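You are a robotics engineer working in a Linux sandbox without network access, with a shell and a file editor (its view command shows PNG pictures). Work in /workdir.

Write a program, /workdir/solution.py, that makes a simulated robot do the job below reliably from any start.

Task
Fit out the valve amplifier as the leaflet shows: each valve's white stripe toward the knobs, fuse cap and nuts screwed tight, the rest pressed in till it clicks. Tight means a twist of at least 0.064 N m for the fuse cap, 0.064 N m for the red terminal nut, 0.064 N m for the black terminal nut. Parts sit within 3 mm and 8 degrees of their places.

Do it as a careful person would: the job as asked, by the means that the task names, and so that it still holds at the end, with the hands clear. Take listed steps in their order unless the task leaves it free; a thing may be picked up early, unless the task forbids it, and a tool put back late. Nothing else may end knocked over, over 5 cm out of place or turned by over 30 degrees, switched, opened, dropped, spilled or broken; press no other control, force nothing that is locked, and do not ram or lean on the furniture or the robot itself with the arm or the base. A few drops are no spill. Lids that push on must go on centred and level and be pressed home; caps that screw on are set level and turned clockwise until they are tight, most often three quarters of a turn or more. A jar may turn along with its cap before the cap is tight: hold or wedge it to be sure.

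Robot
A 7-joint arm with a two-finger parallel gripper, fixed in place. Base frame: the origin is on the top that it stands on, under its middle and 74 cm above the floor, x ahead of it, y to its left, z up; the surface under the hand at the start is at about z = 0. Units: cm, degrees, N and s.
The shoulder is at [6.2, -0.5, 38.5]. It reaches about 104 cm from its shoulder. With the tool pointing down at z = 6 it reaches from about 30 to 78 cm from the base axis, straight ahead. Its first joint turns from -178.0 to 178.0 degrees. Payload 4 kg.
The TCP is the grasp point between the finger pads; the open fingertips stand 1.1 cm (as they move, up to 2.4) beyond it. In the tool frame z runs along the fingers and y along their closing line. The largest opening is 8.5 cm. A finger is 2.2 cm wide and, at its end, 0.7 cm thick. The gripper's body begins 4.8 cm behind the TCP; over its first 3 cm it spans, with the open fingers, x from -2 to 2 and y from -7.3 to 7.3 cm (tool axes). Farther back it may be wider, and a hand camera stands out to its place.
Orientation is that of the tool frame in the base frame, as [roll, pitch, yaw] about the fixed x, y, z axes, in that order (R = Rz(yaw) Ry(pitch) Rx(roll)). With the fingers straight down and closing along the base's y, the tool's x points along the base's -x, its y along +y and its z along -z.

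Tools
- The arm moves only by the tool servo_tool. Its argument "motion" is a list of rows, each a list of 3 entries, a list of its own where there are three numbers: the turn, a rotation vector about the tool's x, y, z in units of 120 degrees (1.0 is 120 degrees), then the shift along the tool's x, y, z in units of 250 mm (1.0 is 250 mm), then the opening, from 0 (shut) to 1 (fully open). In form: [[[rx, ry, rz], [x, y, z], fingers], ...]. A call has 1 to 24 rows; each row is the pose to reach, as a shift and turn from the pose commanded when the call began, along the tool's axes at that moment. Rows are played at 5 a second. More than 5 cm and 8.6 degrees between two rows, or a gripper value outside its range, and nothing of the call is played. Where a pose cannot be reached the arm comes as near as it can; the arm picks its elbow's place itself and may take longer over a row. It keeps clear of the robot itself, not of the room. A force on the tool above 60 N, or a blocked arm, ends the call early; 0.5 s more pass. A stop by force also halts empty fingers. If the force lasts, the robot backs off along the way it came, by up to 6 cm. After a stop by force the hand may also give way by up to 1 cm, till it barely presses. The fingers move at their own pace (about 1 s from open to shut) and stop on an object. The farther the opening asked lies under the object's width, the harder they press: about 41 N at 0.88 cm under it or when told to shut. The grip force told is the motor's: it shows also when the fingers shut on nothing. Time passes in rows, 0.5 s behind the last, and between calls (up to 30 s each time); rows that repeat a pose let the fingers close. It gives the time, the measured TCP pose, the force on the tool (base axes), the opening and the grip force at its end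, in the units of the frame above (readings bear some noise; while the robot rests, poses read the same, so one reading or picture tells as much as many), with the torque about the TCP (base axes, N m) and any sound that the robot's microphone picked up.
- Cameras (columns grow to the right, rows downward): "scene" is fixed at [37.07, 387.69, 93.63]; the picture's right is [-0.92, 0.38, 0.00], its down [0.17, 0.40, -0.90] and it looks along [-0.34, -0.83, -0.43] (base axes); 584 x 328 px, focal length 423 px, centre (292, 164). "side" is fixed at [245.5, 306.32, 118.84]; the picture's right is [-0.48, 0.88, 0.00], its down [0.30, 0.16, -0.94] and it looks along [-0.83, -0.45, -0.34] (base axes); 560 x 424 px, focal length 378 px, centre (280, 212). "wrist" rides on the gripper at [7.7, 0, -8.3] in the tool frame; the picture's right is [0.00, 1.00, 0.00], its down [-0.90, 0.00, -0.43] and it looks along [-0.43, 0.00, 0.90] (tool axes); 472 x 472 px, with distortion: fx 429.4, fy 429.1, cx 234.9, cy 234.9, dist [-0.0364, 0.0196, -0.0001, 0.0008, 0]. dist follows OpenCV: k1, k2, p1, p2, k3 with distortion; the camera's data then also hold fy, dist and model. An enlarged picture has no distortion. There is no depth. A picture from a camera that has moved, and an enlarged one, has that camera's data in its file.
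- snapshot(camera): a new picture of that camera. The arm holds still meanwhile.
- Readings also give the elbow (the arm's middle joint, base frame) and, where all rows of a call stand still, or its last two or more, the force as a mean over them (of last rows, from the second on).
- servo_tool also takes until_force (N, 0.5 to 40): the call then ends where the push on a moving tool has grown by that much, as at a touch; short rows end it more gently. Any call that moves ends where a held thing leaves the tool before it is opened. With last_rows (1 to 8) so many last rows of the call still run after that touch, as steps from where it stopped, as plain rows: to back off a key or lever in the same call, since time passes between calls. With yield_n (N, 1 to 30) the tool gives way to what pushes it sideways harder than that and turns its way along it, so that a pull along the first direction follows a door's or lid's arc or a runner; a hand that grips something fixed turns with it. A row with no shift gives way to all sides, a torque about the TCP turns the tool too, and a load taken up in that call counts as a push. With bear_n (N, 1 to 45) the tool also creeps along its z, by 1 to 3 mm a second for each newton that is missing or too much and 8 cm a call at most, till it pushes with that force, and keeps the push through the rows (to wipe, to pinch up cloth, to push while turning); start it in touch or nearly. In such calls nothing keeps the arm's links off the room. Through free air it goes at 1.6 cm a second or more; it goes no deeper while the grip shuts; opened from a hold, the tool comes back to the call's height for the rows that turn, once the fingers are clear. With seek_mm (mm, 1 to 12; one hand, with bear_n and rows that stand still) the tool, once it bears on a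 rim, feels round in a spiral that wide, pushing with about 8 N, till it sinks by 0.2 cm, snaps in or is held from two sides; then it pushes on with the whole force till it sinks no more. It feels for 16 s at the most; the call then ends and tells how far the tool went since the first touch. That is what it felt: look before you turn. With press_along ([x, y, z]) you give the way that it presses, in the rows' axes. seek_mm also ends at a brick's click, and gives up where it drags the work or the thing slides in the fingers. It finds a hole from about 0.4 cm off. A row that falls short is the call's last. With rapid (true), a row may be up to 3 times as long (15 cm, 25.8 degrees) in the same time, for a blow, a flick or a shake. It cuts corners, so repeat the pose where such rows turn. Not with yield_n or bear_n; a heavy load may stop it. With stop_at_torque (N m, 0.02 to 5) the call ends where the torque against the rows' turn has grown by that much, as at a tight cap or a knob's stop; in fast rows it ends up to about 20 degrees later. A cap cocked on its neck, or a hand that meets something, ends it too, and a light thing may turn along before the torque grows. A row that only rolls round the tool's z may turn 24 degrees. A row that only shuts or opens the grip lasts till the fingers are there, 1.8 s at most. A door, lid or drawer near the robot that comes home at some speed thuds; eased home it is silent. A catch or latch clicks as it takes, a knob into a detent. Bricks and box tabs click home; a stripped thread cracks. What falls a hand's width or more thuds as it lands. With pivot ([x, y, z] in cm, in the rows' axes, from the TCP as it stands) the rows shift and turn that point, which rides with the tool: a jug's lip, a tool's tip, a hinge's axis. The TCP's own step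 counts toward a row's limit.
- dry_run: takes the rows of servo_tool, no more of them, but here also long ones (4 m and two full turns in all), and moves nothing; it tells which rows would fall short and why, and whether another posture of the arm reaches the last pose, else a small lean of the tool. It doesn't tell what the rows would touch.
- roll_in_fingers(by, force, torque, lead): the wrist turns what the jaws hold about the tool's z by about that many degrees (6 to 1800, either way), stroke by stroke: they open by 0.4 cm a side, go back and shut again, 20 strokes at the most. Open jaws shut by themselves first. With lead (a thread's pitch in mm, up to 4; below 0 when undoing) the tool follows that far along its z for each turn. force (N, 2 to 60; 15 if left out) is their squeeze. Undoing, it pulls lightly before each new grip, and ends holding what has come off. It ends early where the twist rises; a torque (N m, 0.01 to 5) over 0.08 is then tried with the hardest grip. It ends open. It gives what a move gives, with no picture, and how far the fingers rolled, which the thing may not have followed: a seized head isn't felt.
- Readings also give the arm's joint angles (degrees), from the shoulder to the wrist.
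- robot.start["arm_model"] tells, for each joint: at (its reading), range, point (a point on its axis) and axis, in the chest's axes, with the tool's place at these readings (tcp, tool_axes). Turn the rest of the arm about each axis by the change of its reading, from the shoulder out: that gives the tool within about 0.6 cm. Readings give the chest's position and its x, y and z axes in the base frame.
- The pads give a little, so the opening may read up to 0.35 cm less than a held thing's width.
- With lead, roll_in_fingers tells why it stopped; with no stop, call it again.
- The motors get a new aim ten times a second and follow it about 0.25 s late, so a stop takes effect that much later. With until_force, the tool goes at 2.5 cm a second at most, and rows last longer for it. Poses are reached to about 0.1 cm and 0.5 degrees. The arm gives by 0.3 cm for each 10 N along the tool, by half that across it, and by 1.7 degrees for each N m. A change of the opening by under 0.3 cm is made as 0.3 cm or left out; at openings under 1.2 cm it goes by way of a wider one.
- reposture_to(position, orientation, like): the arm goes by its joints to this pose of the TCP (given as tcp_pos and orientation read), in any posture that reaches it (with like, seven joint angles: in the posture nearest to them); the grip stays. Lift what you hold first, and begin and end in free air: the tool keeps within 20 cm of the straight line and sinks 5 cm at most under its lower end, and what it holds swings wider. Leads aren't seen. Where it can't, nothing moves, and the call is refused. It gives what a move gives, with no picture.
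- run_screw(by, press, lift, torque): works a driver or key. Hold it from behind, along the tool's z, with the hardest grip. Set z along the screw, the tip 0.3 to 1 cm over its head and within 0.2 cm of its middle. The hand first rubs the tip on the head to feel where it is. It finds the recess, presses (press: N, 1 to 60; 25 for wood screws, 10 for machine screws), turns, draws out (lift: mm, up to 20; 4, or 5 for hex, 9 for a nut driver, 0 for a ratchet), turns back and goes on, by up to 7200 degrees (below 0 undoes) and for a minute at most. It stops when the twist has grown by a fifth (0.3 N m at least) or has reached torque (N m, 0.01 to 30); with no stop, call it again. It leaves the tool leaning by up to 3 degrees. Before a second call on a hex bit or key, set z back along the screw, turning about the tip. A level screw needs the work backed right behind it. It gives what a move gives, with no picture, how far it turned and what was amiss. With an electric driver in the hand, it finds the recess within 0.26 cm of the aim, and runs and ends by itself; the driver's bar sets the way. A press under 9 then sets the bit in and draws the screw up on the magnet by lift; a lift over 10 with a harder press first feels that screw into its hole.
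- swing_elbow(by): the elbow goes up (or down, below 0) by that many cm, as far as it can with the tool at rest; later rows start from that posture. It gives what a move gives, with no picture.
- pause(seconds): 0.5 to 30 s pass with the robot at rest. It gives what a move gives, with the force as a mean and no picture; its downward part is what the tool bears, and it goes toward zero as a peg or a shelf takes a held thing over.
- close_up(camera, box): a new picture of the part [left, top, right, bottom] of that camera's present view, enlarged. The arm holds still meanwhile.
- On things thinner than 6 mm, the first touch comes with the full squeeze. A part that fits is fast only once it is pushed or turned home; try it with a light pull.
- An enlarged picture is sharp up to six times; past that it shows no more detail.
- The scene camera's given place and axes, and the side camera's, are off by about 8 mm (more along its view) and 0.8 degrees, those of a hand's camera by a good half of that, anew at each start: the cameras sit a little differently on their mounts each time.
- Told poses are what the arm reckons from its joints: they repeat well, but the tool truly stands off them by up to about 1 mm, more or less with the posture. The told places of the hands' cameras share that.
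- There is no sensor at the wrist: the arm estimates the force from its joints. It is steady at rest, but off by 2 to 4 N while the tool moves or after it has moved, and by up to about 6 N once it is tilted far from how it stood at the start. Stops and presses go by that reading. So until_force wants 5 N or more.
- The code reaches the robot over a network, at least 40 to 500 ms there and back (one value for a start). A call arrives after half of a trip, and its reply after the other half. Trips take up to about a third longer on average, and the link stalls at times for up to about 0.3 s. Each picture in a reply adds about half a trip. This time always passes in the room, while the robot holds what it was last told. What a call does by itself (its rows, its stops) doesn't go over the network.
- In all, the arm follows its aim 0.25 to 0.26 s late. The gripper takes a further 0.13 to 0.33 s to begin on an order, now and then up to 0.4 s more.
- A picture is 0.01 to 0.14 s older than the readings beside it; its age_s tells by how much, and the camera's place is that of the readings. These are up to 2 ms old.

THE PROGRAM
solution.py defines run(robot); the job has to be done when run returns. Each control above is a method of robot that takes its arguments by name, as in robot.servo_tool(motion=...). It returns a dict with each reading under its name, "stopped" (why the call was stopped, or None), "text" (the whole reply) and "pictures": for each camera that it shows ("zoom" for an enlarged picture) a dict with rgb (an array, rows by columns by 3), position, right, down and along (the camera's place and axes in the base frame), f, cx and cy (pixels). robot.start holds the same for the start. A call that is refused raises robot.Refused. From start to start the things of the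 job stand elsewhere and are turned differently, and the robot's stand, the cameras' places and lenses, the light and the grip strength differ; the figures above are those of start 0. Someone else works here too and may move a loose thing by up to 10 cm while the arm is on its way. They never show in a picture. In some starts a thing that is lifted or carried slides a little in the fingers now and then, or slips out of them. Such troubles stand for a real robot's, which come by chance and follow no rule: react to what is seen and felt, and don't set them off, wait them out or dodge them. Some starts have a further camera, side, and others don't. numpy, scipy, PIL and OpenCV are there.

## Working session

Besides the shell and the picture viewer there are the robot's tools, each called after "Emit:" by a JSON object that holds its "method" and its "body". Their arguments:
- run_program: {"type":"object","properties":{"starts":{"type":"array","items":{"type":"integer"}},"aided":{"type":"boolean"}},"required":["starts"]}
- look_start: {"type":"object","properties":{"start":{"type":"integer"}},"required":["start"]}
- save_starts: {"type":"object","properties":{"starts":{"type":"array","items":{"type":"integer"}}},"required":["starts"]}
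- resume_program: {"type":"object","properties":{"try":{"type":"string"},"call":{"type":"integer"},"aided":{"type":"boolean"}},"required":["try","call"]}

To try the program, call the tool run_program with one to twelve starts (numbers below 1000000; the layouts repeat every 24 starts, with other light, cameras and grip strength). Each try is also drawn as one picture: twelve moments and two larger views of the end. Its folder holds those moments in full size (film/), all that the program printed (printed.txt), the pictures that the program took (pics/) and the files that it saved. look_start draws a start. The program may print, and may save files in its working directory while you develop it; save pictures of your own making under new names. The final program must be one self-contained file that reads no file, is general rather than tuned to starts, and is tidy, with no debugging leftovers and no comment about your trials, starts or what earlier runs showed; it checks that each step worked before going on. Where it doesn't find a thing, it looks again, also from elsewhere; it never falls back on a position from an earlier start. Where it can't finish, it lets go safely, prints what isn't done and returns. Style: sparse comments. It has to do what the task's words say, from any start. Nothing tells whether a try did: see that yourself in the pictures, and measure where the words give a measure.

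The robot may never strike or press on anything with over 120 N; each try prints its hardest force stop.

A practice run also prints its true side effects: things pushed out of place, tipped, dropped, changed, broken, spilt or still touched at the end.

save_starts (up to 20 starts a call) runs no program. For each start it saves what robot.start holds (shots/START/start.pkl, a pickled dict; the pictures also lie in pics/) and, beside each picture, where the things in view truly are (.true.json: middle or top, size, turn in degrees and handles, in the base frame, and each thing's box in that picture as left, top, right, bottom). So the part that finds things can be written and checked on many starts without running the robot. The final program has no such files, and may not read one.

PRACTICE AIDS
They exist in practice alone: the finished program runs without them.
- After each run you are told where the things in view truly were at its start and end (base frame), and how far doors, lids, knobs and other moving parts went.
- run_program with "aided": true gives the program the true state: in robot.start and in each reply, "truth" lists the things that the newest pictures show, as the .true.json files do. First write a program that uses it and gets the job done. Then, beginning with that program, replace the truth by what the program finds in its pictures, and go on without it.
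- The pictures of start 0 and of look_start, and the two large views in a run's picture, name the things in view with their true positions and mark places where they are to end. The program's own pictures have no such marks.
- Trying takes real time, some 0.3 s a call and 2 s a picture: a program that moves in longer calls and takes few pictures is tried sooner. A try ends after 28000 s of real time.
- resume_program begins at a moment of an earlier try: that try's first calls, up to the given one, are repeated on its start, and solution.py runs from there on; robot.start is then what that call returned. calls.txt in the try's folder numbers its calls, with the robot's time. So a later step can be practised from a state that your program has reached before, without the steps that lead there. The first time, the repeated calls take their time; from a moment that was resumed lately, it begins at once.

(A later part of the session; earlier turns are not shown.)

```bash
cd /workdir; cat src/30_view.py src/40_arm.py
```

```text
# ---------------------------------------------------------------- pictures

class View:
    """One undistorted picture of the wrist camera, with the tool's pose and opening at that moment."""

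    def __init__(self, picture, tool, opening, mount):
        self.rgb = picture["rgb"].astype(np.float32)
        axes = np.array([picture["right"], picture["down"], picture["along"]]).T
        self.told = frame(picture["position"], Rotation.from_matrix(axes).as_matrix())
        self.f, self.middle = picture["f"], np.array([picture["cx"], picture["cy"]])
        self.tool, self.opening, self.mount = tool, opening, mount
        self.soft = np.sqrt(cv2.GaussianBlur(self.rgb, (0, 0), .7) + 8)

    @property
    def pose(self):
        return self.told @ twist(self.mount)

    @property
    def eye(self):
        return self.pose[:3, 3]

    def project(self, P, pose=None):
        L = apply(inv(self.pose if pose is None else pose), P)
        return L[..., :2] / np.maximum(L[..., 2:], .1) * self.f + self.middle

    def rays(self, uv):
        flat = (uv - self.middle) / self.f
        return np.concatenate([flat, np.ones_like(flat[..., :1])], -1) @ self.pose[:3, :3].T

    def onto(self, uv, z):
        d = self.rays(uv)
        return self.eye + d * ((z - self.eye[2]) / np.minimum(d[..., 2], -1e-3))[..., None]

    def holds(self, uv, margin=3):
        return ((uv > margin) & (uv < np.array(self.rgb.shape[1::-1]) - 1 - margin)).all(-1)

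    def scale(self, P):
        return self.f / norm(P - self.eye)

    def sample(self, image, uv):
        flat = uv.reshape(-1, 2).astype(np.float32)
        rows = np.resize(flat, (len(flat) // 512 + 1, 512, 2))
        got = cv2.remap(image, rows, None, cv2.INTER_LINEAR, borderMode=cv2.BORDER_REPLICATE)
        return got.reshape(-1, *image.shape[2:])[:len(flat)].reshape(uv.shape[:-1] + image.shape[2:])

    def hand(self):
        return Body(finger_solids(self.opening), self.tool)

    @cached_property
    def shades(self):
        r, g, b = np.moveaxis(np.log(cv2.GaussianBlur(self.rgb, (0, 0), .8) + 6), -1, 0)
        return np.stack([g, r - g, g - b], -1)

    def weigh(self, wood):
        """Rates each pixel from -1 to 1 for each of the colours."""
        shades = self.shades - wood
        plain = np.float32(norm(shades[..., 1:] / [.07, .1]) < 1) + np.float32(1e-4)
        small = cv2.resize(np.dstack([plain * shades[..., 0] * (plain > .5), plain]), None, fx=.125, fy=.125,
                           interpolation=cv2.INTER_AREA)
        small = cv2.GaussianBlur(small, (0, 0), 3 * self.f / self.eye[2] / 8)
        shades[..., 0] -= cv2.resize(small[..., 0] / small[..., 1], self.rgb.shape[1::-1])
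        far = np.stack([(((shades - mean) / spread) ** 2).sum(-1) for mean, spread in SHADES.values()], -1)
        rival = np.minimum(far[..., -1:], 12)
        self.evidence = np.clip(np.dstack([rival - far[..., :-1], 12 - far[..., -1]]) / 8, -1, 1).astype(np.float32)
        # Before a wall, the leaflet or the robot, a colourless pixel proves nothing.
        before = (self.depth < 999)[..., None] & np.isin(COLOURS, ("grey", "black", "silver", "glass", "dark"))
        self.evidence[before] = np.minimum(self.evidence[before], 0)

    def silhouette(self, P, grow=0):
        mask = np.zeros(self.rgb.shape[:2], np.uint8)
        P = P[apply(inv(self.pose), P)[:, 2] > 1]
        if len(P) > 2:
            corners = cv2.convexHull(np.int32(self.project(P).round()))
            cv2.fillConvexPoly(mask, corners, 1)
            if grow:
                cv2.polylines(mask, [corners], True, 1, 2 * int(grow) + 1)
        return mask > 0

    def shut_out(self, bodies):
        """Notes how far the hand and the bodies are behind each pixel."""
        h, w = self.rgb.shape[:2]
        rays = unit(self.rays(lattice(np.arange(1.5, w, 4), np.arange(1.5, h, 4))[..., :2]))
        coarse = np.full(rays.shape[:2], 999.)
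        for body in bodies:
            back = inv(body.pose)
            for s in body.solids:
                if isinstance(s, Block):
                    coarse = np.minimum(coarse, s.hit(apply(back, self.eye), rays @ back[:3, :3].T))
        self.depth = cv2.resize(coarse, (w, h), interpolation=cv2.INTER_NEAREST)
        for body in bodies:
            for s in body.solids:
                if isinstance(s, Round):
                    mask = self.silhouette(apply(body.pose, s.hull(1.5)), 1)
                    self.depth[mask] = np.minimum(self.depth[mask], norm(apply(body.pose, s.centre) - self.eye) - 1)
        for s in finger_solids(self.opening) + WRIST[:1]:
            self.depth[self.silhouette(apply(self.tool, s.hull(2)), self.f / 60)] = 0

    def read(self, P):
        """The row and column of each point, and whether it shows there."""
        uv = self.project(P)
        inside = self.holds(uv, 1)
        column, row = np.moveaxis(np.int32(uv * inside[..., None] + .5), -1, 0)
        return row, column, inside & (self.depth[row, column] > norm(P - self.eye) - .4)

    def steps_across(self, uv, normal, reach):
        """Offsets and heights of the three sharpest colour steps along each normal."""
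        t = np.arange(-np.ceil(reach) - 2, np.ceil(reach) + 2.1, .5)
        aside = normal[:, ::-1] * [-1, 1]
        line = uv[:, None] + t[:, None] * normal[:, None]
        colour = sum(self.sample(self.soft, line + k * aside[:, None]) for k in (-2, -1, 0, 1, 2)) / 5
        change = colour[:, 4:] - colour[:, :-4]
        g = norm(2 * change - change.mean(-1, keepdims=True))
        a, b, c = g[:, :-2], g[:, 1:-1], g[:, 2:]
        height = np.where((b > a) & (b >= c) & (b > .25), b, 0)
        place = t[3:-3] + .25 * (a - c) / np.minimum(a - 2 * b + c, -1e-6)
        best = np.argsort(-height, axis=1)[:, :3]
        return np.take_along_axis(place, best, 1), np.take_along_axis(height, best, 1)


def outline(view, solids, pose, others, step):
    """The visible edge points of the solids, in their own frame, with their places and normals in the picture."""
    eye = apply(inv(pose), view.eye)
    P, D = map(np.vstack, zip(*[s.edges(eye, step) for s in solids]))
    W = apply(pose, P)
    uv = view.project(W)
    seen = view.holds(uv)
    if seen.any():
        seen[seen] = ~hidden(W[seen], view.eye, [Body(solids, pose), view.hand(), *others])
    along = unit(view.project(apply(pose, P + .01 * D)) - uv)
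    return P[seen], uv[seen], along[seen, ::-1] * [1, -1]


def fit_edges(solids, pose, views, pivot, loose, reach, others=(), step=.2):
    """Moves pose till the solids' edges lie on edges in the views.

    loose tells how far it may shift along and turn about the axes of the frame pivot.
    Gives the pose and the share of the visible edge that was met.
    """
    x, loose = np.zeros(6), np.asarray(loose, float)
    own = inv(pivot) @ pose
    share = 0.
    for width in np.geomspace(reach, .06, 4):
        now, found = pivot @ twist(x) @ own, []
        for view in views:
            P, uv, normal = outline(view, solids, now, others, step)
            if len(P):
                px = view.scale(now[:3, 3])
                found.append((view, P, uv, normal, px, *view.steps_across(uv, normal, max(2, 1.5 * width * px))))
        if sum(len(f[1]) for f in found) < 8:
            return pose, 0.
        for tight in (1, .8, .65, .5):
            poses = pivot @ np.array([twist(x + d) for d in np.vstack([np.zeros(6), np.eye(6) * 1e-3])]) @ own
            H, g, met = np.diag(1 / loose ** 2), -x / loose ** 2, []
            for view, P, uv, normal, px, place, height in found:
                moved = ((view.project(apply(poses, P)) - uv) * normal).sum(-1) / px
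                miss = place / px - moved[0][:, None]
                sigma = max(width * tight, .6 / px)
                w = np.minimum(height, 2.5) * np.exp(-.5 * (miss / sigma) ** 2)
                w /= w.sum(1, keepdims=True) + .3
                J = (moved[1:] - moved[0]) * 1e3
                H += (J * w.sum(1)) @ J.T / (4 * sigma ** 2)
                g += J @ (w * miss).sum(1) / (4 * sigma ** 2)
                met.append(((np.abs(miss) < max(.05, 1 / px)) & (height > .4)).any(1))
            x = x + np.linalg.solve(H, g)
            share = np.hstack(met).mean()
    return pivot @ twist(x) @ own, share


# ---------------------------------------------------------------- the arm

def raised(T, height):
    return frame(np.multiply.outer(height, EZ)) @ T


def between(A, B, steps):
    """Poses in even steps from A (left out) to B, along a straight line."""
    D = inv(A) @ B
    way = np.r_[D[:3, 3], rotvec(D[:3, :3])]
    return [A @ twist(way * k / steps) for k in range(1, steps + 1)]


class Arm:
    def __init__(self, start):
        model = start["arm_model"]
        chest = frame(start["chest position"], np.array(start["chest axes"]).T)
        self.zero, (self.low, self.high) = np.array(model["at"]), np.array(model["range"]).T
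        self.points, self.axes = apply(chest, model["point"]), unit(model["axis"] @ chest[:3, :3].T)
        self.tool = chest @ frame(model["tcp"], Rotation.from_matrix(np.array(model["tool_axes"]).T).as_matrix())
        self.shoulder = np.array([*self.points[0, :2], self.points[1, 2]])
        self.lengths = norm(np.diff([*self.points[1::2], self.tool[:3, 3]], axis=0))

    def forward(self, q):
        """The tool's pose, and a point and the direction of each joint's axis."""
        R, t, points, axes = np.tile(np.eye(3), (len(q), 1, 1)), 0, [], []
        for point, axis, change in zip(self.points, self.axes, (q - self.zero).T):
            points.append(R @ point + t)
            axes.append(R @ axis)
            R = R @ rot(axis, change)
            t = points[-1] - R @ point
        return frame(t, R) @ self.tool, np.stack(points, 1), np.stack(axes, 1)

    def follow(self, q, T):
        """The postures that reach T from q with the least change, and whether they are within the limits."""
        for last in (False, False, False, True):
            now, points, axes = self.forward(q)
            D = T[..., :3, :3] @ np.swapaxes(now[:, :3, :3], 1, 2)
            miss = np.hstack([(T[..., :3, 3] - now[:, :3, 3]) / 30, (D - np.swapaxes(D, 1, 2))[:, [2, 0, 1], [1, 2, 0]] / 2])
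            if last:
                return q, (norm(miss) < .005) & (self.slack(q) > 0)
            J = np.concatenate([np.cross(axes, now[:, None, :3, 3] - points) / 30, axes], 2)
            q = q + np.degrees(J @ np.linalg.solve(np.swapaxes(J, 1, 2) @ J + 5e-4 * np.eye(6), miss[..., None]))[..., 0]

    def slack(self, q):
        return (np.minimum(q - self.low, self.high - q) - [8, 4, 8, 2, 8, 4, 8]).min(-1)

    def postures(self, T):
        """Postures for the tool poses T, with the index of the pose that each one reaches."""
        upper, fore, hand = self.lengths
        k, swivel = (a.ravel() for a in np.meshgrid(np.arange(len(T)), np.radians(np.arange(-60, 61, 15))))
        wrist = T[k, :3, 3] - hand * T[k, :3, 2] - self.shoulder
        c = np.clip((upper ** 2 + norm(wrist) ** 2 - fore ** 2) / (2 * upper * norm(wrist)), -1, 1)[:, None]
        out = unit(wrist)
        up = unit(EZ - out * out[:, 2:])
        a = c * out + np.sqrt(1 - c * c) * (np.cos(swivel)[:, None] * up + np.sin(swivel)[:, None] * np.cross(up, out))
        q1, q2 = heading(a), angle(a, EZ)
        M = rot(EZ, q1) @ rot(EY, q2)
        b = np.einsum("nji,nj->ni", M, wrist - upper * a)
        q3, q4 = -heading(b), angle(b, EZ)
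        N = np.swapaxes(M @ rot(EZ, -q3) @ rot(EY, q4), 1, 2) @ T[k, :3, :3] @ np.diag([-1, -1, 1])
        q = np.stack([q1, q2, q3, q4, -heading(N[:, :, 2]), angle(N[:, :, 2], EZ), -heading(N[:, 2] * [-1, 1, 1])], 1)
        q = np.vstack([q, q * [1, -1, 1, 1, 1, 1, 1] + [180, 0, 180, 0, 0, 0, 0]])
        q = wrap(np.vstack([q, q * [1, 1, 1, 1, 1, -1, 1] + [0, 0, 0, 0, 180, 0, 180]]))
        keep = (self.slack(q) > -2) & np.tile(np.abs(c[:, 0]) < 1, 4)
        k = np.tile(k, 4)[keep]
        q, good = self.follow(q[keep], T[k])
        return k[good], q[good]

    def strain(self, q):
        """Grows with a low elbow and with joints near their limits."""
        _, points, _ = self.forward(q)
        out = unit(points[:, 5] - self.shoulder)
        elbow = points[:, 3] - self.shoulder
        swivel = angle(elbow - out * (elbow * out).sum(1)[:, None], EZ - out * out[:, 2:])
        return (swivel / 45) ** 2 + np.maximum(0, 1 - self.slack(q) / 12) ** 2

    def balls(self, q):
        """The tool's pose, and balls that hold the links."""
        T, points, axes = self.forward(q)
        elbow, wrist = points[:, 3], points[:, 5]
        middles = [elbow + t * (wrist - elbow) for t in (.2, .4, .6, .8)]
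        middles += [points[:, j] + side * 3.2 * axes[:, j] for j in (3, 5) for side in (-1, 1)]
        return T, np.stack(middles, 1), np.array([6.] * 4 + [7.] * 2 + [6.] * 2)


class Driver:
    """Moves the robot about the world without touching it."""

    def __init__(self, robot, world):
        self.robot, self.world, self.arm = robot, world, Arm(robot.start)
        self.note(robot.start)
        self.asked, self.held, self.heard = self.opening, None, ""
        self.mount, self.dice = np.zeros(6), np.random.default_rng(0)
        self.first = View(robot.start["pictures"]["wrist"], self.tool, self.opening, self.mount)
        self.camera = inv(self.tool) @ self.first.told

    def note(self, reply):
        self.tool = frame(reply["tcp_pos"], Rotation.from_euler("xyz", reply["orientation"], degrees=True).as_matrix())
        self.q, self.opening = np.array(reply["joint angles"], float), reply["opening"]
        self.force, self.torque = np.array(reply["contact_force"]), np.array(reply["ft_torque"])

    def check(self, reply, feeling=False):
        self.note(reply)
        self.heard += str(reply.get("heard") or "")
        if self.held and self.opening < self.asked + .25 < self.held.width:
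            lost, self.held = self.held.kind, None
            self.world.parts.append(Part(lost, frame(self.tool[:3, 3] * [1, 1, 0]), 2))
            raise Trouble(f"the {lost.name} slipped out")
        if reply["stopped"] and not feeling and "was asked" not in reply["stopped"]:
            raise Trouble(reply["stopped"])
        return bool(reply["stopped"])

    def rows(self, poses, openings=None, **options):
        """Plays poses as steps from the measured pose. Tells whether a stop that was asked for ended the call."""
        openings = [self.asked] * len(poses) if openings is None else openings
        steps = inv(self.tool) @ np.array(poses)
        motion = [[(rotvec(D[:3, :3]) / 120).tolist(), (D[:3, 3] / 25).tolist(), float(np.clip(w / OPEN, 0, 1))]
                  for D, w in zip(steps, openings)]
        self.asked = openings[-1]
        return self.check(self.robot.servo_tool(motion=motion, **options), "seek_mm" in options)

    def line(self, T, step=3.5, **options):
        D = inv(self.tool) @ T
        count = int(max(norm(D[:3, 3]) / step, norm(rotvec(D[:3, :3])) / 7)) + 1
        return self.rows(between(self.tool, T, min(count, 23)) + [T], **options)

    def settle(self, T):
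        for _ in range(3):
            self.line(T)
            D = inv(self.tool) @ T
            if norm(D[:3, 3]) < .05 and norm(rotvec(D[:3, :3])) < .3:
                return

    def grip(self, opening):
        self.rows([self.tool] * 2, [opening] * 2)

    def load(self, opening=None):
        """Points on the hand and on what it holds, and the room that they need."""
        P, margins = hand_balls(round(opening or self.opening, 1))
        held = apply(self.held.grasp, self.held.kind.hull) if self.held else P[:0]
        return np.vstack([P, held]), np.r_[margins, np.full(len(held), .3)]

    def room(self, q, opening=None):
        """The spare room round the arm, the hand and what it holds, in each of the postures."""
        T, middles, radii = self.arm.balls(q)
        P, margins = self.load(opening)
        return np.minimum(self.world.room(middles, radii), self.world.room(apply(T, P), margins))

    def rise(self, clear):
        """Goes straight up, as far as the arm can, till all that is on the hand is above the height clear."""
        q, height = self.q[None], 0
        for step in np.arange(1, clear - apply(self.tool, self.load()[0])[:, 2].min() + 1):
            q, good = self.arm.follow(q, raised(self.tool, step))
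            if step > 2 and not (good[0] and self.world.room(*self.arm.balls(q)[1:])[0] > -.5):
                break
            height = step
        if height:
            self.line(raised(self.tool, height))

    def routes(self, goal, free):
        """Ways to goal as lists of postures: straight, then over the top, then along two trees grown at random."""
        yield [self.q, goal]
        ends = np.array([self.q, goal])
        for height in (5, 10, 18):
            high, good = self.arm.follow(ends, raised(self.arm.forward(ends)[0], height / 2))
            high, good = self.arm.follow(high, raised(self.arm.forward(ends)[0], height))
            yield from ([self.q, *via, goal] for via in (high[:1], high[1:], high) if good.all())
        trees = [[self.q]], [[goal]]
        for n in range(300):
            near, far = trees[n % 2], trees[1 - n % 2]
            path = near[self.dice.integers(len(near))]
            step = path[-1] + self.dice.normal(0, self.dice.uniform(4, 25), 7) + unit(far[0][0] - path[-1]) * 15
            if self.arm.slack(step) > 0 and free(path[-1], step):
                near.append(path + [step])
                other = min(far, key=lambda p: norm(p[-1] - step))
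                if free(step, other[-1]):
                    yield (near[-1] + other[::-1])[::1 - n % 2 * 2]

    def route(self, goal):
        ends = np.array([self.q, goal])
        need = min(1.5, self.room(ends).min() - .3)
        floor = min(20, self.arm.forward(ends)[0][:, 2, 3].min()) - 1.5

        def free(a, b):
            q = spaced(a, b, 2.)
            return self.arm.forward(q)[0][:, 2, 3].min() > floor and all(
                self.room(q[k::4]).min() > need for k in range(min(4, len(q))))

        for path in self.routes(goal, free):
            if all(map(free, path, path[1:])):
                for k in range(len(path) - 2, 0, -1):
                    if len(path) > 4 and free(path[k - 1], path[k + 1]):
                        del path[k]
                return path[1:]

    def swing(self, goal):
        """Goes straight in joint space, in pieces that bend little."""
        T = self.arm.forward(np.linspace(self.q, goal, 15))[0]
        P, far = T[:, :3, 3], np.abs(goal - self.q).max()
        if norm(P - np.linspace(P[0], P[-1], 15)).max() < 12 and P[:, 2].min() > min(P[0, 2], P[-1, 2]) - 3:
            try:
                if far > .5:
                    self.check(self.robot.reposture_to(position=P[-1].tolist(), orientation=euler(T[-1, :3, :3]), like=goal.tolist()))
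                return
            except self.robot.Refused:
                if far < 15:
                    raise
        self.swing((self.q + goal) / 2)
        self.swing(goal)

    def travel(self, goals):
        """Goes to the first of the postures that can be reached and gives its index."""
        for k, goal in enumerate(goals[:6]):
            with suppress(self.robot.Refused):
                if stops := self.route(goal):
                    for stop in stops:
                        self.swing(stop)
                    return k
        raise Trouble("no free way there")

    def effort(self, q):
        return self.arm.strain(q) + np.abs(q - self.q) @ [1, 1, 1, 1, .5, .7, .4] / 150

    def picture(self, point=None, span=None):
        """A picture of the whole view, or enlarged to span cm round point."""
        size = np.array(self.first.rgb.shape[1::-1])
        half, middle = size / 2, size / 2
        if point is not None:
            pose = self.tool @ self.camera
            half = np.clip(span / 2 * self.first.f / norm(point - pose[:3, 3]), size / 10, half)
            middle = np.clip(self.first.project(point, pose), half, size - half)
        reply = self.robot.close_up(camera="wrist", box=[*(middle - half).tolist(), *(middle + half).tolist()])
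        return View(reply["pictures"]["zoom"], self.tool, self.opening, self.mount)

    def aim(self, point, distance, ways, costs=0., rolled=False):
        """Puts the camera at that distance from point, in one of the ways (unit vectors), and gives the way taken."""
        if not self.held and self.asked < OPEN and self.room(self.q[None], OPEN)[0] > 0:
            self.grip(OPEN)
        right = unit(np.cross(ways, [1, .01, .01]))
        axes = np.stack([right, np.cross(right, ways), -ways], -1)
        eyes = frame(point + distance * ways, axes)[:, None] @ turn(EZ, np.arange(0, 360, 30))
        tools = eyes.reshape(-1, 4, 4) @ inv(self.camera)
        k, q = self.arm.postures(tools)
        cost = self.effort(q) + 3 * rolled * (angle(tools[k, :3, 1], self.tool[:3, 1]) < 70)
        k //= 12
        blind = np.array([hidden(point[None], point + distance * w, self.world.bodies(loose=False))[0] for w in ways])
        order = np.argsort(cost + (costs + 20 * blind)[k])
        for batch in np.array_split(order, len(order) // 24 + 1)[:12]:
            free = batch[self.room(q[batch]) > 1] if len(batch) else batch
            if len(free):
                return ways[k[free[self.travel(q[free])]]]
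        raise Trouble("no place to look from")
```

```bash
cd /workdir; cat src/50_world.py src/60_find.py src/62_look.py
```

```text
# ---------------------------------------------------------------- the bench

CELL = .4


class Clutter:
    """Low things on the bench that are no parts, as a map of cells."""
    HEIGHT = 1.7

    def __init__(self, cells):
        self.cells, self.taken = cells, np.zeros(cells.shape[:2], bool)
        self.origin, self.axes = cells[0, 0], np.array([cells[1, 0], cells[0, 1]]) - cells[0, 0]
        self.mark(self.taken, self.taken)

    def mark(self, where, taken):
        self.taken = cv2.morphologyEx(np.uint8(np.where(where, taken, self.taken)), cv2.MORPH_OPEN, np.ones((2, 2))) > 0
        self.gap = np.minimum(distance_transform_edt(~self.taken) - distance_transform_edt(self.taken), 40) * CELL - CELL / 2

    def distance(self, P):
        at = (P - self.origin) @ self.axes.T / CELL ** 2
        aside = map_coordinates(self.gap, np.moveaxis(at, -1, 0), order=1, mode="nearest")
        above = P[..., 2] - self.HEIGHT
        return np.minimum(np.maximum(aside, above), 0) + np.hypot(np.maximum(aside, 0), np.maximum(above, 0))


class World:
    """What is known to stand on the bench. Till the amplifier is found, all of it counts as tall."""

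    def __init__(self):
        self.amp = self.leaflet = self.holder = self.clutter = self.wood = self.cells = self.open_bench = None
        self.walls, self.parts, self.explored = Body([Block((14, -100, 0), (100, 100, 24))]), [], False

    def furnish(self, amp):
        self.amp, self.leaflet = Body(CHASSIS, amp), Body(LEAFLET, amp @ frame((0, 27.35, 0)))
        self.fence(42, 37)

    def fence(self, right, back):
        """The walls, and the end of the bench where other work lies."""
        amp = self.amp.pose
        self.walls = Body([Block((right, -150, 0), (right + 20, 150, 200)), Block((-150, back, 0), (150, back + 20, 200)),
                           Block((-150, -50, 0), (-62, back, 28))], amp)
        self.cells = apply(amp, lattice(np.arange(-58, 50, CELL), np.arange(-40, 45, CELL))) * [1, 1, 0]
        self.open_bench = (self.fixed(self.cells + .3 * EZ) > .3) & (STAND.distance(self.cells + 8.5 * EZ) > -1)
        self.clutter = Clutter(self.cells)

    def bodies(self, loose=True):
        fixed = [b for b in (STAND, self.walls, self.amp, self.leaflet, self.holder) if b]
        return fixed + [p for p in self.parts if loose or p.seat]

    def distance(self, P, reach, skip=None, floor=True):
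        d = np.minimum(P[..., 2] - (0 if self.explored else 11) if floor else np.full(P.shape[:-1], np.inf), reach)
        low, high = np.array([(P[..., k].min(initial=999), P[..., k].max(initial=-999)) for k in range(3)]).T
        for body in self.bodies():
            middle = apply(body.pose, body.centre)
            if body is not skip and norm(np.clip(middle, low, high) - middle) < norm(body.extent) + reach:
                d = np.minimum(d, body.distance(P, reach))
        return d

    def fixed(self, P):
        return np.min([b.distance(P) for b in self.bodies(loose=False) if b is not self.holder], 0)

    def room(self, P, margins, skip=None):
        return (self.distance(P, np.max(margins) + 2, skip) - margins).min(-1)

    def at(self, x, y, z=0.):
        return apply(self.amp.pose, (x, y, z))


def slanted(slant, headings):
    """Unit vectors that lean from straight up toward the headings."""
    return np.atleast_2d(rot(EZ, headings) @ rot(EY, slant) @ EZ)


def from_above(slant=15):
    ways = np.vstack([EZ, slanted(slant, np.arange(0, 360, 60)), slanted(2 * slant, np.arange(0, 360, 45))])
    return ways, angle(ways, EZ) / 12


def spot_amplifier(view):
    """The likeliest poses of the amplifier, by the pattern of light and dark on its top."""
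    P = lattice(np.arange(-19, 19.1, .5), np.arange(-12, 12.1, .5), DECK - .1)
    pattern = np.full(P.shape[:2], .4, np.float32)
    for solid, shade in zip(CHASSIS, [.65] + [.3] * 2 + [.85] * 5 + [.45] * 2 + [.15]):
        pattern[solid.distance(P + .15 * EZ * (solid is not CHASSIS[0])) < 0] = shade
    pattern = cv2.GaussianBlur(pattern, (0, 0), 1)
    P = lattice(np.arange(-50, 50, .5), np.arange(-50, 50, .5), 6.5)
    blue, middle, found = cv2.GaussianBlur(view.rgb[..., 2], (0, 0), 2), view.onto(view.middle, 0), []
    for yaw in range(0, 360, 3):
        T = frame(middle, rot(EZ, yaw))
        uv = view.project(apply(T, P))
        flat = np.where(view.holds(uv), view.sample(blue, uv), np.median(blue))
        match = cv2.matchTemplate(flat + np.float32(np.indices(flat.shape).sum(0) % 2 * 6), pattern, cv2.TM_CCOEFF_NORMED)
        _, best, _, (x, y) = cv2.minMaxLoc(match)
        found.append((best, T @ frame(P[y + 24, x + 38] * [1, 1, 0])))
    return [T for _, T in sorted(found, key=lambda f: -f[0])[:4]]


def socket_marks(view, amp, reach):
    """The middles of the free sockets, in the amplifier's frame and as their holes show in the picture."""
    marks = []
    for holes in HOLES.reshape(-1, 4, 3):
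        P = apply(amp, holes)
        uv, px = view.project(P), view.scale(P[0])
        if view.holds(uv, (reach + .5) * px).all() and not hidden(P, view.eye, [view.hand()]).any():
            grey = np.log(view.rgb.mean(-1) + 10)
            dark = cv2.GaussianBlur(grey, (0, 0), .4 * px) - cv2.GaussianBlur(grey, (0, 0), .13 * px)
            shift = np.zeros(2)
            for span in (reach * px, .1 * px):
                shifts = shift + lattice(*[np.linspace(-span, span, 31)] * 2)[..., :2].reshape(-1, 2)
                depth = view.sample(dark, uv + shifts[:, None])
                best = (depth.mean(1) + depth.min(1)).argmax() if span > .1 * px else depth.mean(1).argmax()
                shift = shifts[best]
            if depth[best].min() > .08:
                marks.append((holes.mean(0), view.project(P.mean(0)) + shift))
    return marks


def find_amplifier(drive):
    """Its pose, and the view that shows it."""
    for x, y in ((33, 3), (45, 22), (40, -15), (55, 0), (22, 32)):
        drive.aim(np.array([x, y, 6.]), 55, *from_above())
        view = drive.picture()
        for pose in spot_amplifier(view):
            pose, share = fit_edges(CHASSIS, pose, [view], pose, [2, 2, .01, .01, .01, 4], 1.2, step=.4)
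            if share > .4 and len(socket_marks(view, pose, .4)) >= 2:
                return pose, view
    raise Trouble("the amplifier isn't in sight")


def fit_mount(amp, mount, views, reach):
    """How the camera sits on its mount, and the amplifier's pose, that agree best with the sockets in the views."""
    shots = [(view, *map(np.array, zip(*marks))) for view in views if (marks := socket_marks(view, amp, reach))]

    def posed(x):
        return amp @ twist([*x[6:9], 0, 0, x[9]])

    def misses(x):
        out = [x[:6] / [.4, .4, .7, .5, .5, .5], x[6:10] / 2, [posed(x)[2, 3] / .04], x[10:] / .04]
        for (view, P, uv), sag in zip(shots, x[10:].reshape(-1, 3)):
            W = apply(posed(x), P) + sag
            out.append((view.project(W, view.told @ twist(x[:6])) - uv).ravel() / view.scale(W[0]) / .015)
        return np.hstack(out)

    x = least_squares(misses, np.r_[mount, np.zeros(4 + 3 * len(shots))], loss="soft_l1", f_scale=2).x
    return posed(x), x[:6], len(shots)


def calibrate(drive, views):
    amp = drive.world.amp
    for x, distance, slant, way in ((0, 30, 0, 0), (-3, 28, 30, 200), (0, 22, 20, 70), (6, 20, 8, 180),
                                    (-3, 18, 5, 0), (-5, 21, 25, 250), (-7, 19, 25, 180)):
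        amp.pose, drive.mount[:], _ = fit_mount(amp.pose, drive.mount, views, 1.5 if len(views) < 4 else .6)
        ways = slanted(slant, way + heading(amp.pose[:3, 0]) + np.array([0, 30, -30, 60, -60]))
        with suppress(Trouble):
            drive.aim(drive.world.at(x, -.4, 7), distance, ways, np.arange(5) * .2, rolled=True)
            views.append(drive.picture())
    for reach in (.6, .3):
        amp.pose, drive.mount[:], used = fit_mount(amp.pose, drive.mount, views, reach)
    if used < 4:
        raise Trouble("the sockets aren't in sight")


def survey(drive, slant=0):
    """Pictures of the whole bench: from above, or aslant, which shows upright parts best."""
    if slant:
        places = [(-34, 12, 44), (-38, 0, 40), (-28, -16, 42), (30, 18, 42), (28, -6, 40)]
        ways = slanted(slant, np.arange(0, 360, 30))
        costs = angle(ways, -drive.world.amp.pose[:3, 1]) / 60
    else:
        places = [(4, 12, 42), (28, 22, 40), (32, 4, 36), (31, -17, 36), (12, -9, 36), (-8, -18, 38), (-27, -23, 40),
                  (-46, -16, 40), (-27, -2, 38), (-49, 4, 38), (-45, 23, 40), (-26, 23, 40), (-12, 13, 32)]
        ways, costs = from_above()
    views = []
    for x, y, distance in places:
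        with suppress(Trouble):
            drive.aim(drive.world.at(x, y, 2), distance - 2, ways, costs)
            views.append(drive.picture())
    return views
# ---------------------------------------------------------------- finding the parts

def wood_shade(views, world):
    P = apply(world.amp.pose, lattice(np.arange(-50, 40.), np.arange(-30, 34.)).reshape(-1, 3))
    seen = []
    for view in views:
        view.shut_out(world.bodies())
        row, column, shows = view.read(P)
        seen.append(view.shades[row[shows], column[shows]])
    return np.median(np.vstack(seen), 0)


def rating(views, P):
    """The evidence for each colour at the points, as a mean over the views that show them, and how many do."""
    total, count = np.zeros(P.shape[:-1] + (len(COLOURS),)), np.zeros(P.shape[:-1])
    for view in views:
        row, column, shows = view.read(P)
        total[shows] += view.evidence[row[shows], column[shows]]
        count += shows
    return total / np.maximum(count, 1)[..., None], count


def likeness(skin, poses, views):
    """How well the colours of a skin show at each of the poses, from -1 to 1."""
    total, weight = np.zeros(len(poses)), np.full(len(poses), skin.weights.sum() / 30)
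    middles = apply(poses, skin.middle)
    for view in views:
        near = view.holds(view.project(middles), -2 * view.scale(middles)[:, None])
        if near.any():
            W = apply(poses[near], skin.points)
            N, back = skin.normals @ np.swapaxes(poses[near, :3, :3], 1, 2), unit(view.eye - W)
            facing = (N * back).sum(-1)
            row, column, shows = view.read(W)
            w = skin.weights * np.maximum(facing - .3, 0) * shows
            if skin.shiny:
                w *= np.where(2 * facing * N[..., 2] < back[..., 2], .03, 1)
            total[near] += (w * view.evidence[row, column, skin.paint]).sum(1)
            weight[near] += w.sum(1)
    return total / weight


def climb(skin, pose, views, step, swing):
    """Shifts and turns pose on the bench till the skin shows best; swing is degrees for each cm of step."""
    moves = np.array([twist([x, y, 0, 0, 0, 0]) for x in (0, -1, 1) for y in (0, -1, 1)])
    while step > .1:
        pivot = frame(apply(pose, skin.middle))
        spins = turn(EZ, step * swing * np.array([0, -1, 1] if swing else [0]))
        tries = (pivot @ frame(step * moves[:, None, :3, 3]) @ spins @ inv(pivot) @ pose).reshape(-1, 4, 4)
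        scores = likeness(skin, tries, views)
        best = scores.argmax()
        if scores[best] < scores[0] + .003:
            step /= 2
        pose = tries[best]
    return pose, scores[best]


def candidates(kind, tilt, cells, views, world):
    """Likely poses of a part that stands (tilt 0) or lies (90) on one of the cells."""
    rest = kind.rest(tilt)
    colours = [kind.solids[0].colour] if tilt == 90 else kind.colours
    key = apply(rest, kind.solids[0].centre if tilt == 90 else EZ * kind.height * .85)
    cells = cells[::2, ::2] if kind.radius > 1.4 else cells
    cells = cells[rating(views, cells + EZ * key[2])[0][..., [COLOURS.index(c) for c in colours]].max(-1) > .1]
    spins = np.arange(0, 360, 20) if tilt == 90 else np.arange(0, 1 if kind.round else 90, 15)
    poses = (frame(cells)[:, None] @ turn(EZ, spins) @ rest).reshape(-1, 4, 4)
    if len(poses):
        poses = poses[world.fixed(apply(poses, np.outer([.2, .5, .8], EZ * kind.height))).min(1) > .3 * kind.radius]
    scores = np.hstack([likeness(kind.skin, some, views) for some in np.array_split(poses, len(poses) // 1500 + 1)])
    found = []
    while len(found) < 6 and len(poses) and scores.max() > -.1:
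        pose = poses[scores.argmax()]
        found.append(Part(kind, *climb(kind.skin, pose, views, .5, 12 * (len(spins) > 1))))
        scores[norm(apply(poses, kind.solids[0].centre) - apply(pose, kind.solids[0].centre)) < 1.6 * kind.radius] = -1
    return [p for p in found if world.fixed(apply(p.pose, kind.hull)).min() > -.8]


def explain(views, body):
    for view in views:
        for s in body.solids:
            view.evidence[view.silhouette(apply(body.pose, s.hull(.8)), .12 * view.scale(body.pose[:3, 3]))] = -.01


def detect(views, cells, kinds, world, known):
    """The parts on the cells. The one that explains the most goes first and hides its pixels from the rest."""
    parts = []
    for tall in (True, False):
        found = [part for kind in kinds if (kind.height > 4) == tall
                 for tilt in ((0, 90) if kind.round and tall else (0,)) for part in candidates(kind, tilt, cells, views, world)]
        found += [p for p in known if (p.kind.height > 4) == tall]
        for p in found:
            p.score = likeness(p.kind.skin, p.pose[None], views)[0] + .2 * (p in known)
        while found := [p for p in found if p.score > .3]:
            best = max(found, key=lambda p: p.score * p.kind.skin.area ** .25)
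            parts.append(best)
            explain(views, best)
            found = [p for p in found if p is not best and best.distance(apply(p.pose, p.kind.hull)).min() > -.5]
            for p in found:
                if norm(p.middle - best.middle) < 20:
                    p.score = likeness(p.kind.skin, p.pose[None], views)[0] + .2 * (p in known)
    return parts


def find_fixtures(world, views):
    """Places the walls, the leaflet and the valve holder, which stand round the amplifier."""
    amp = world.amp.pose
    ends = []
    for strip in (lattice(np.arange(-15, 30.), np.arange(30, 70, .5))[..., [1, 0, 2]],
                  lattice(np.arange(-50, -25.), np.arange(25, 65, .5))):
        rates, count = rating(views, apply(amp, strip))
        wooden = np.where(count > 0, rates[..., -1], -.2).mean(1)
        ends.append(strip[np.cumsum(wooden).argmax(), 0])
    world.fence(ends[0][0], ends[1][1])
    pose = world.leaflet.pose
    tries = [fit_edges(LEAFLET[:1], pose @ frame((x, y, 0)), views, pose, [1.5, 1.5, .01, .01, .01, 3], .8, step=.7)
             for x in (0, -2, 2) for y in (0, -1.5)]
    world.leaflet.pose = max(tries, key=lambda t: t[1])[0]


def find_holder(world, views):
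    """Finds the holder by its pits, which are dark spots in wood."""
    dark, count = np.zeros((2, *world.open_bench.shape))
    for view in views:
        grey, px = view.shades[..., 0], view.f / view.eye[2]
        row, column, shows = view.read(world.cells + 1.6 * EZ)
        dark += shows * (cv2.GaussianBlur(grey, (0, 0), 1.5 * px) - cv2.GaussianBlur(grey, (0, 0), .4 * px))[row, column]
        count += shows
    wooden = cv2.blur(np.float32(rating(views, world.cells + 1.6 * EZ)[0][..., -1] > 0), (11, 11))
    dark = np.sqrt(np.maximum(dark, 0) / np.maximum(count, 1)) * world.open_bench * (wooden > .5)
    best = 0, None
    for yaw in range(-60, 61, 3):
        shifts = np.int32((PITS @ rot(EZ, yaw).T / CELL).round())
        score = sum(np.roll(dark, (-y, -x), (0, 1)) for x, y, _ in shifts)
        if score.max() > best[0]:
            best = score.max(), frame(world.cells.reshape(-1, 3)[score.argmax()], world.amp.pose[:3, :3] @ rot(EZ, yaw))
    if best[0] > 1.2:
        pose, share = fit_edges(HOLDER, best[1], views, best[1], [.6, .6, .003, .01, .01, 3], .6, world.parts, .4)
        if share > .25:
            world.holder = Body(HOLDER, pose)
            if not any(p.kind is FUSE for p in world.parts):
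                world.parts.append(Part(FUSE, pose @ frame(FUSE_PIT), 1))


def rate(world, views):
    for view in views:
        view.shut_out([body for body in world.bodies(loose=False) if body is not world.holder])
        view.weigh(world.wood)
    if world.holder:
        explain(views, Body(HOLDER[1:], world.holder.pose))


def rescan(world, views, middle, radius):
    """Brings the loose parts and the clutter round middle up to date."""
    rate(world, views)
    known = [p for p in world.parts if not p.seat and p.kind is not FUSE and norm((p.middle - middle)[:2]) < radius
             and rating(views, p.middle[None] + EZ * p.kind.radius)[1][0]]
    world.parts = [p for p in world.parts if p not in known]
    for part in world.parts:
        explain(views, part)
    seen = (rating(views, world.cells + EZ)[1] > 0) & (norm(world.cells - middle * [1, 1, 0]) < radius + 5)
    seen &= world.open_bench
    found = detect(views, np.where(seen[..., None], world.cells, -1000), [k for k in KINDS if k is not FUSE], world, known)
    world.parts += [f for f in found if all(p.distance(f.middle[None])[0] > .3 for p in world.parts)]
    world.clutter.mark(seen, rating(views, world.cells + .8 * EZ)[0][..., -1] < -.3)
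# ---------------------------------------------------------------- close looks

def refit(world, part, views, shift, lift, tip):
    """Fits the part's edges; it may shift along the bench, lift from it and tip by about so much."""
    if 45 < part.tilt < 135:
        loose = [lift, shift, shift, 12 * shift, tip, .01]
    else:
        loose = [shift, shift, lift, tip, tip, .01 if part.kind.round else 12 * shift]
    others = [b for b in world.bodies() if b is not part and b is not world.walls and b.distance(part.middle[None], 15) < 15]
    others = [b for b in others if not isinstance(b, Part) or norm(b.middle - part.middle) > 1]
    pivot = part.pose @ frame(EZ * part.kind.height / 2)
    step = np.clip(part.kind.radius / 8, .08, .25)
    part.pose, share = fit_edges(part.solids, part.pose, views, pivot, loose, min(shift, .6 * part.kind.radius), others, step)
    return share


def measure(world, part, views):
    """Fits the part freely and then, if it seems to rest on a level top, as resting there."""
    kind = part.kind
    share = refit(world, part, views, .5, .5, 3 if kind.height > 4 and kind.round else .01)
    tilt = 90 * round(part.tilt / 90)
    rest = turn(EZ, heading(part.pose[:3, 2] if tilt == 90 else part.pose[:3, 0]) + 180 * (tilt == 180)) @ kind.rest(tilt)
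    offset = part.middle - apply(rest, EZ * kind.height / 2)
    level = min((0, .4, 1.6, DECK) if kind.keyed and tilt == 0 else (0, 1.6, DECK), key=lambda z: abs(z - offset[2]))
    if abs(level - offset[2]) < .3 and angle(rest[:3, 2], part.pose[:3, 2]) < 3:
        part.pose = frame([*offset[:2], level]) @ rest
        share = refit(world, part, views, .15, .02, .5 if kind.keyed and tilt == 90 else .01)
    return share


def look_at(drive, point, along=None):
    """Views of a place from above and aslant, the second along a line if one is given."""
    ways = slanted(50, np.arange(0, 360, 15))
    costs = 0 if along is None else (90 - np.abs(angle(ways * [1, 1, 0], along) - 90)) / 8
    ways, costs = np.vstack([ways, unit(ways + .45 * EZ)]), np.r_[costs + np.zeros(24), costs + np.full(24, 2)]
    views = []
    for options in (from_above(), (ways, costs)):
        with suppress(Trouble):
            drive.aim(point, 24, *options)
            views.append(drive.picture(point, 19))
    if not views:
        raise Trouble("no place to look from")
    rescan(drive.world, views, point, 5)
    return views


def turned_over(part):
    return part.pose @ frame(EZ * part.kind.height, rot(EY, 180))


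def tell_ends(part, views):
    """Turns a shield end for end if need be: only its top has the small hole."""
    signs = []
    for sign, pose in ((1, part.pose), (-1, turned_over(part))):
        end = apply(pose, EZ * part.kind.height)
        facing = [view for view in views if unit(view.eye - end) @ pose[:3, 2] > .25]
        if facing:
            share = fit_edges(CAN[1:], pose, facing, frame(end), [.06] * 3 + [.01] * 3, .12, step=.1)[1]
            signs.append(sign * (share - .55))
    if sum(signs) < 0:
        part.pose = turned_over(part)
    return abs(sum(signs)) > .1


def stripe_angle(part, view):
    """Where round its axis a valve's stripe shows, as a turn from where it is thought to be."""
    turns = np.arange(-180, 180.)
    out = rot(EZ, turns) @ -EY
    P = apply(part.pose, out[:, None] * (part.solids[0].r[0] + .02) + np.outer(np.linspace(1.5, 3.2, 9), EZ))
    white = np.median(np.log(view.sample(view.rgb, view.project(P))[..., :2].min(-1) + 10), 1)
    facing = angle(out, apply(inv(part.pose), view.eye) * [1, 1, 0])
    core = np.mean([np.roll(white, k) for k in range(-3, 4)], 0)
    rise = np.where(facing < 62, core - np.maximum(np.roll(core, 13), np.roll(core, -13)), 0)
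    if rise.max() > .3:
        near = (rise.argmax() + np.arange(-13, 14)) % 360
        weights = np.clip(white[near] - (core[near[13]] - .6 * rise.max()), 0, .3 * rise.max())
        return turns[near[13]] + np.average(np.arange(-13, 14), weights=weights), facing[near[13]]


def find_stripe(drive, part, views):
    """Walks round an upright valve till its stripe shows from the front, and turns its frame to match."""
    base, headings = apply(part.pose, 2.4 * EZ), np.arange(0, 360, 15)
    view, seen, hint = views[-1], [], None
    for _ in range(6):
        seen.append(heading(view.eye - base))
        copy = Part(part.kind, part.pose)
        refit(drive.world, copy, [view], .1, .05, .01)
        if found := stripe_angle(copy, view):
            part.pose = part.pose @ turn(EZ, found[0])
            if found[1] < (25 if hint is None else 45):
                part.keyed = True
                return
            hint = heading(-part.pose[:3, 1])
        if hint is None:
            costs = -np.minimum(np.abs(wrap(headings[:, None] - seen)).min(1), 110) / 15
        else:
            costs = np.abs(wrap(headings - hint)) / 8
        ways = np.vstack([slanted(55, headings), slanted(40, headings)])
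        others = [p for p in drive.world.parts if p is not part]
        costs = np.r_[costs, costs + 1.5] + [20 * hidden(base[None], base + 22 * way, others)[0] for way in ways]
        drive.aim(base, 22, ways, costs)
        view = drive.picture(part.middle, part.kind.height + 2)


def examine(drive, guess, kind):
    """Looks closely where a part of that kind is thought to be and gives it as it is, or None."""
    world = drive.world
    views = look_at(drive, guess.middle, guess.pose[:3, 2] if kind is SHIELD and 45 < guess.tilt < 135 else None)
    near = [p for p in world.parts if not p.seat and p.kind in (kind, LOOKALIKES.get(kind))]
    part = min(near, key=lambda p: norm(p.middle - guess.middle), default=None)
    if not part or norm(part.middle - guess.middle) > 3:
        return None
    rivals = [part]
    if part.kind in LOOKALIKES:
        rivals.append(Part(LOOKALIKES[part.kind], part.pose, part.score))
    if kind is COVER:
        rivals.append(Part(kind, part.pose @ turn(EZ, 90), part.score))
    shares = [measure(world, rival, views) for rival in rivals]
    world.parts.remove(part)
    part = rivals[np.argmax(shares)]
    if max(shares) < .3:
        return None
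    world.parts.append(part)
    part.checked = True
    if part.kind is not kind or kind is SHIELD and not tell_ends(part, views):
        return None
    if kind.keyed and part.tilt < 10:
        find_stripe(drive, part, views)
    return part


def move_amplifier(world, pose):
    for part in world.parts:
        if part.seat:
            part.pose = pose @ inv(world.amp.pose) @ part.pose
    world.amp.pose = pose


def sight_amplifier(drive):
    """The amplifier's pose as it shows from here, which takes in the arm's error in this posture."""
    world, view = drive.world, drive.picture()
    others = [p for p in world.parts if p.seat] + [STAND, drive.held]
    pivot = frame(drive.held.middle * [1, 1, 0] + DECK * EZ)
    pose, share = fit_edges(CHASSIS, world.amp.pose, [view], pivot, [.1, .1, .03, .01, .01, .1], .3, others)
    if share < .25:
        raise Trouble("the amplifier isn't where it was")
    return pose
```

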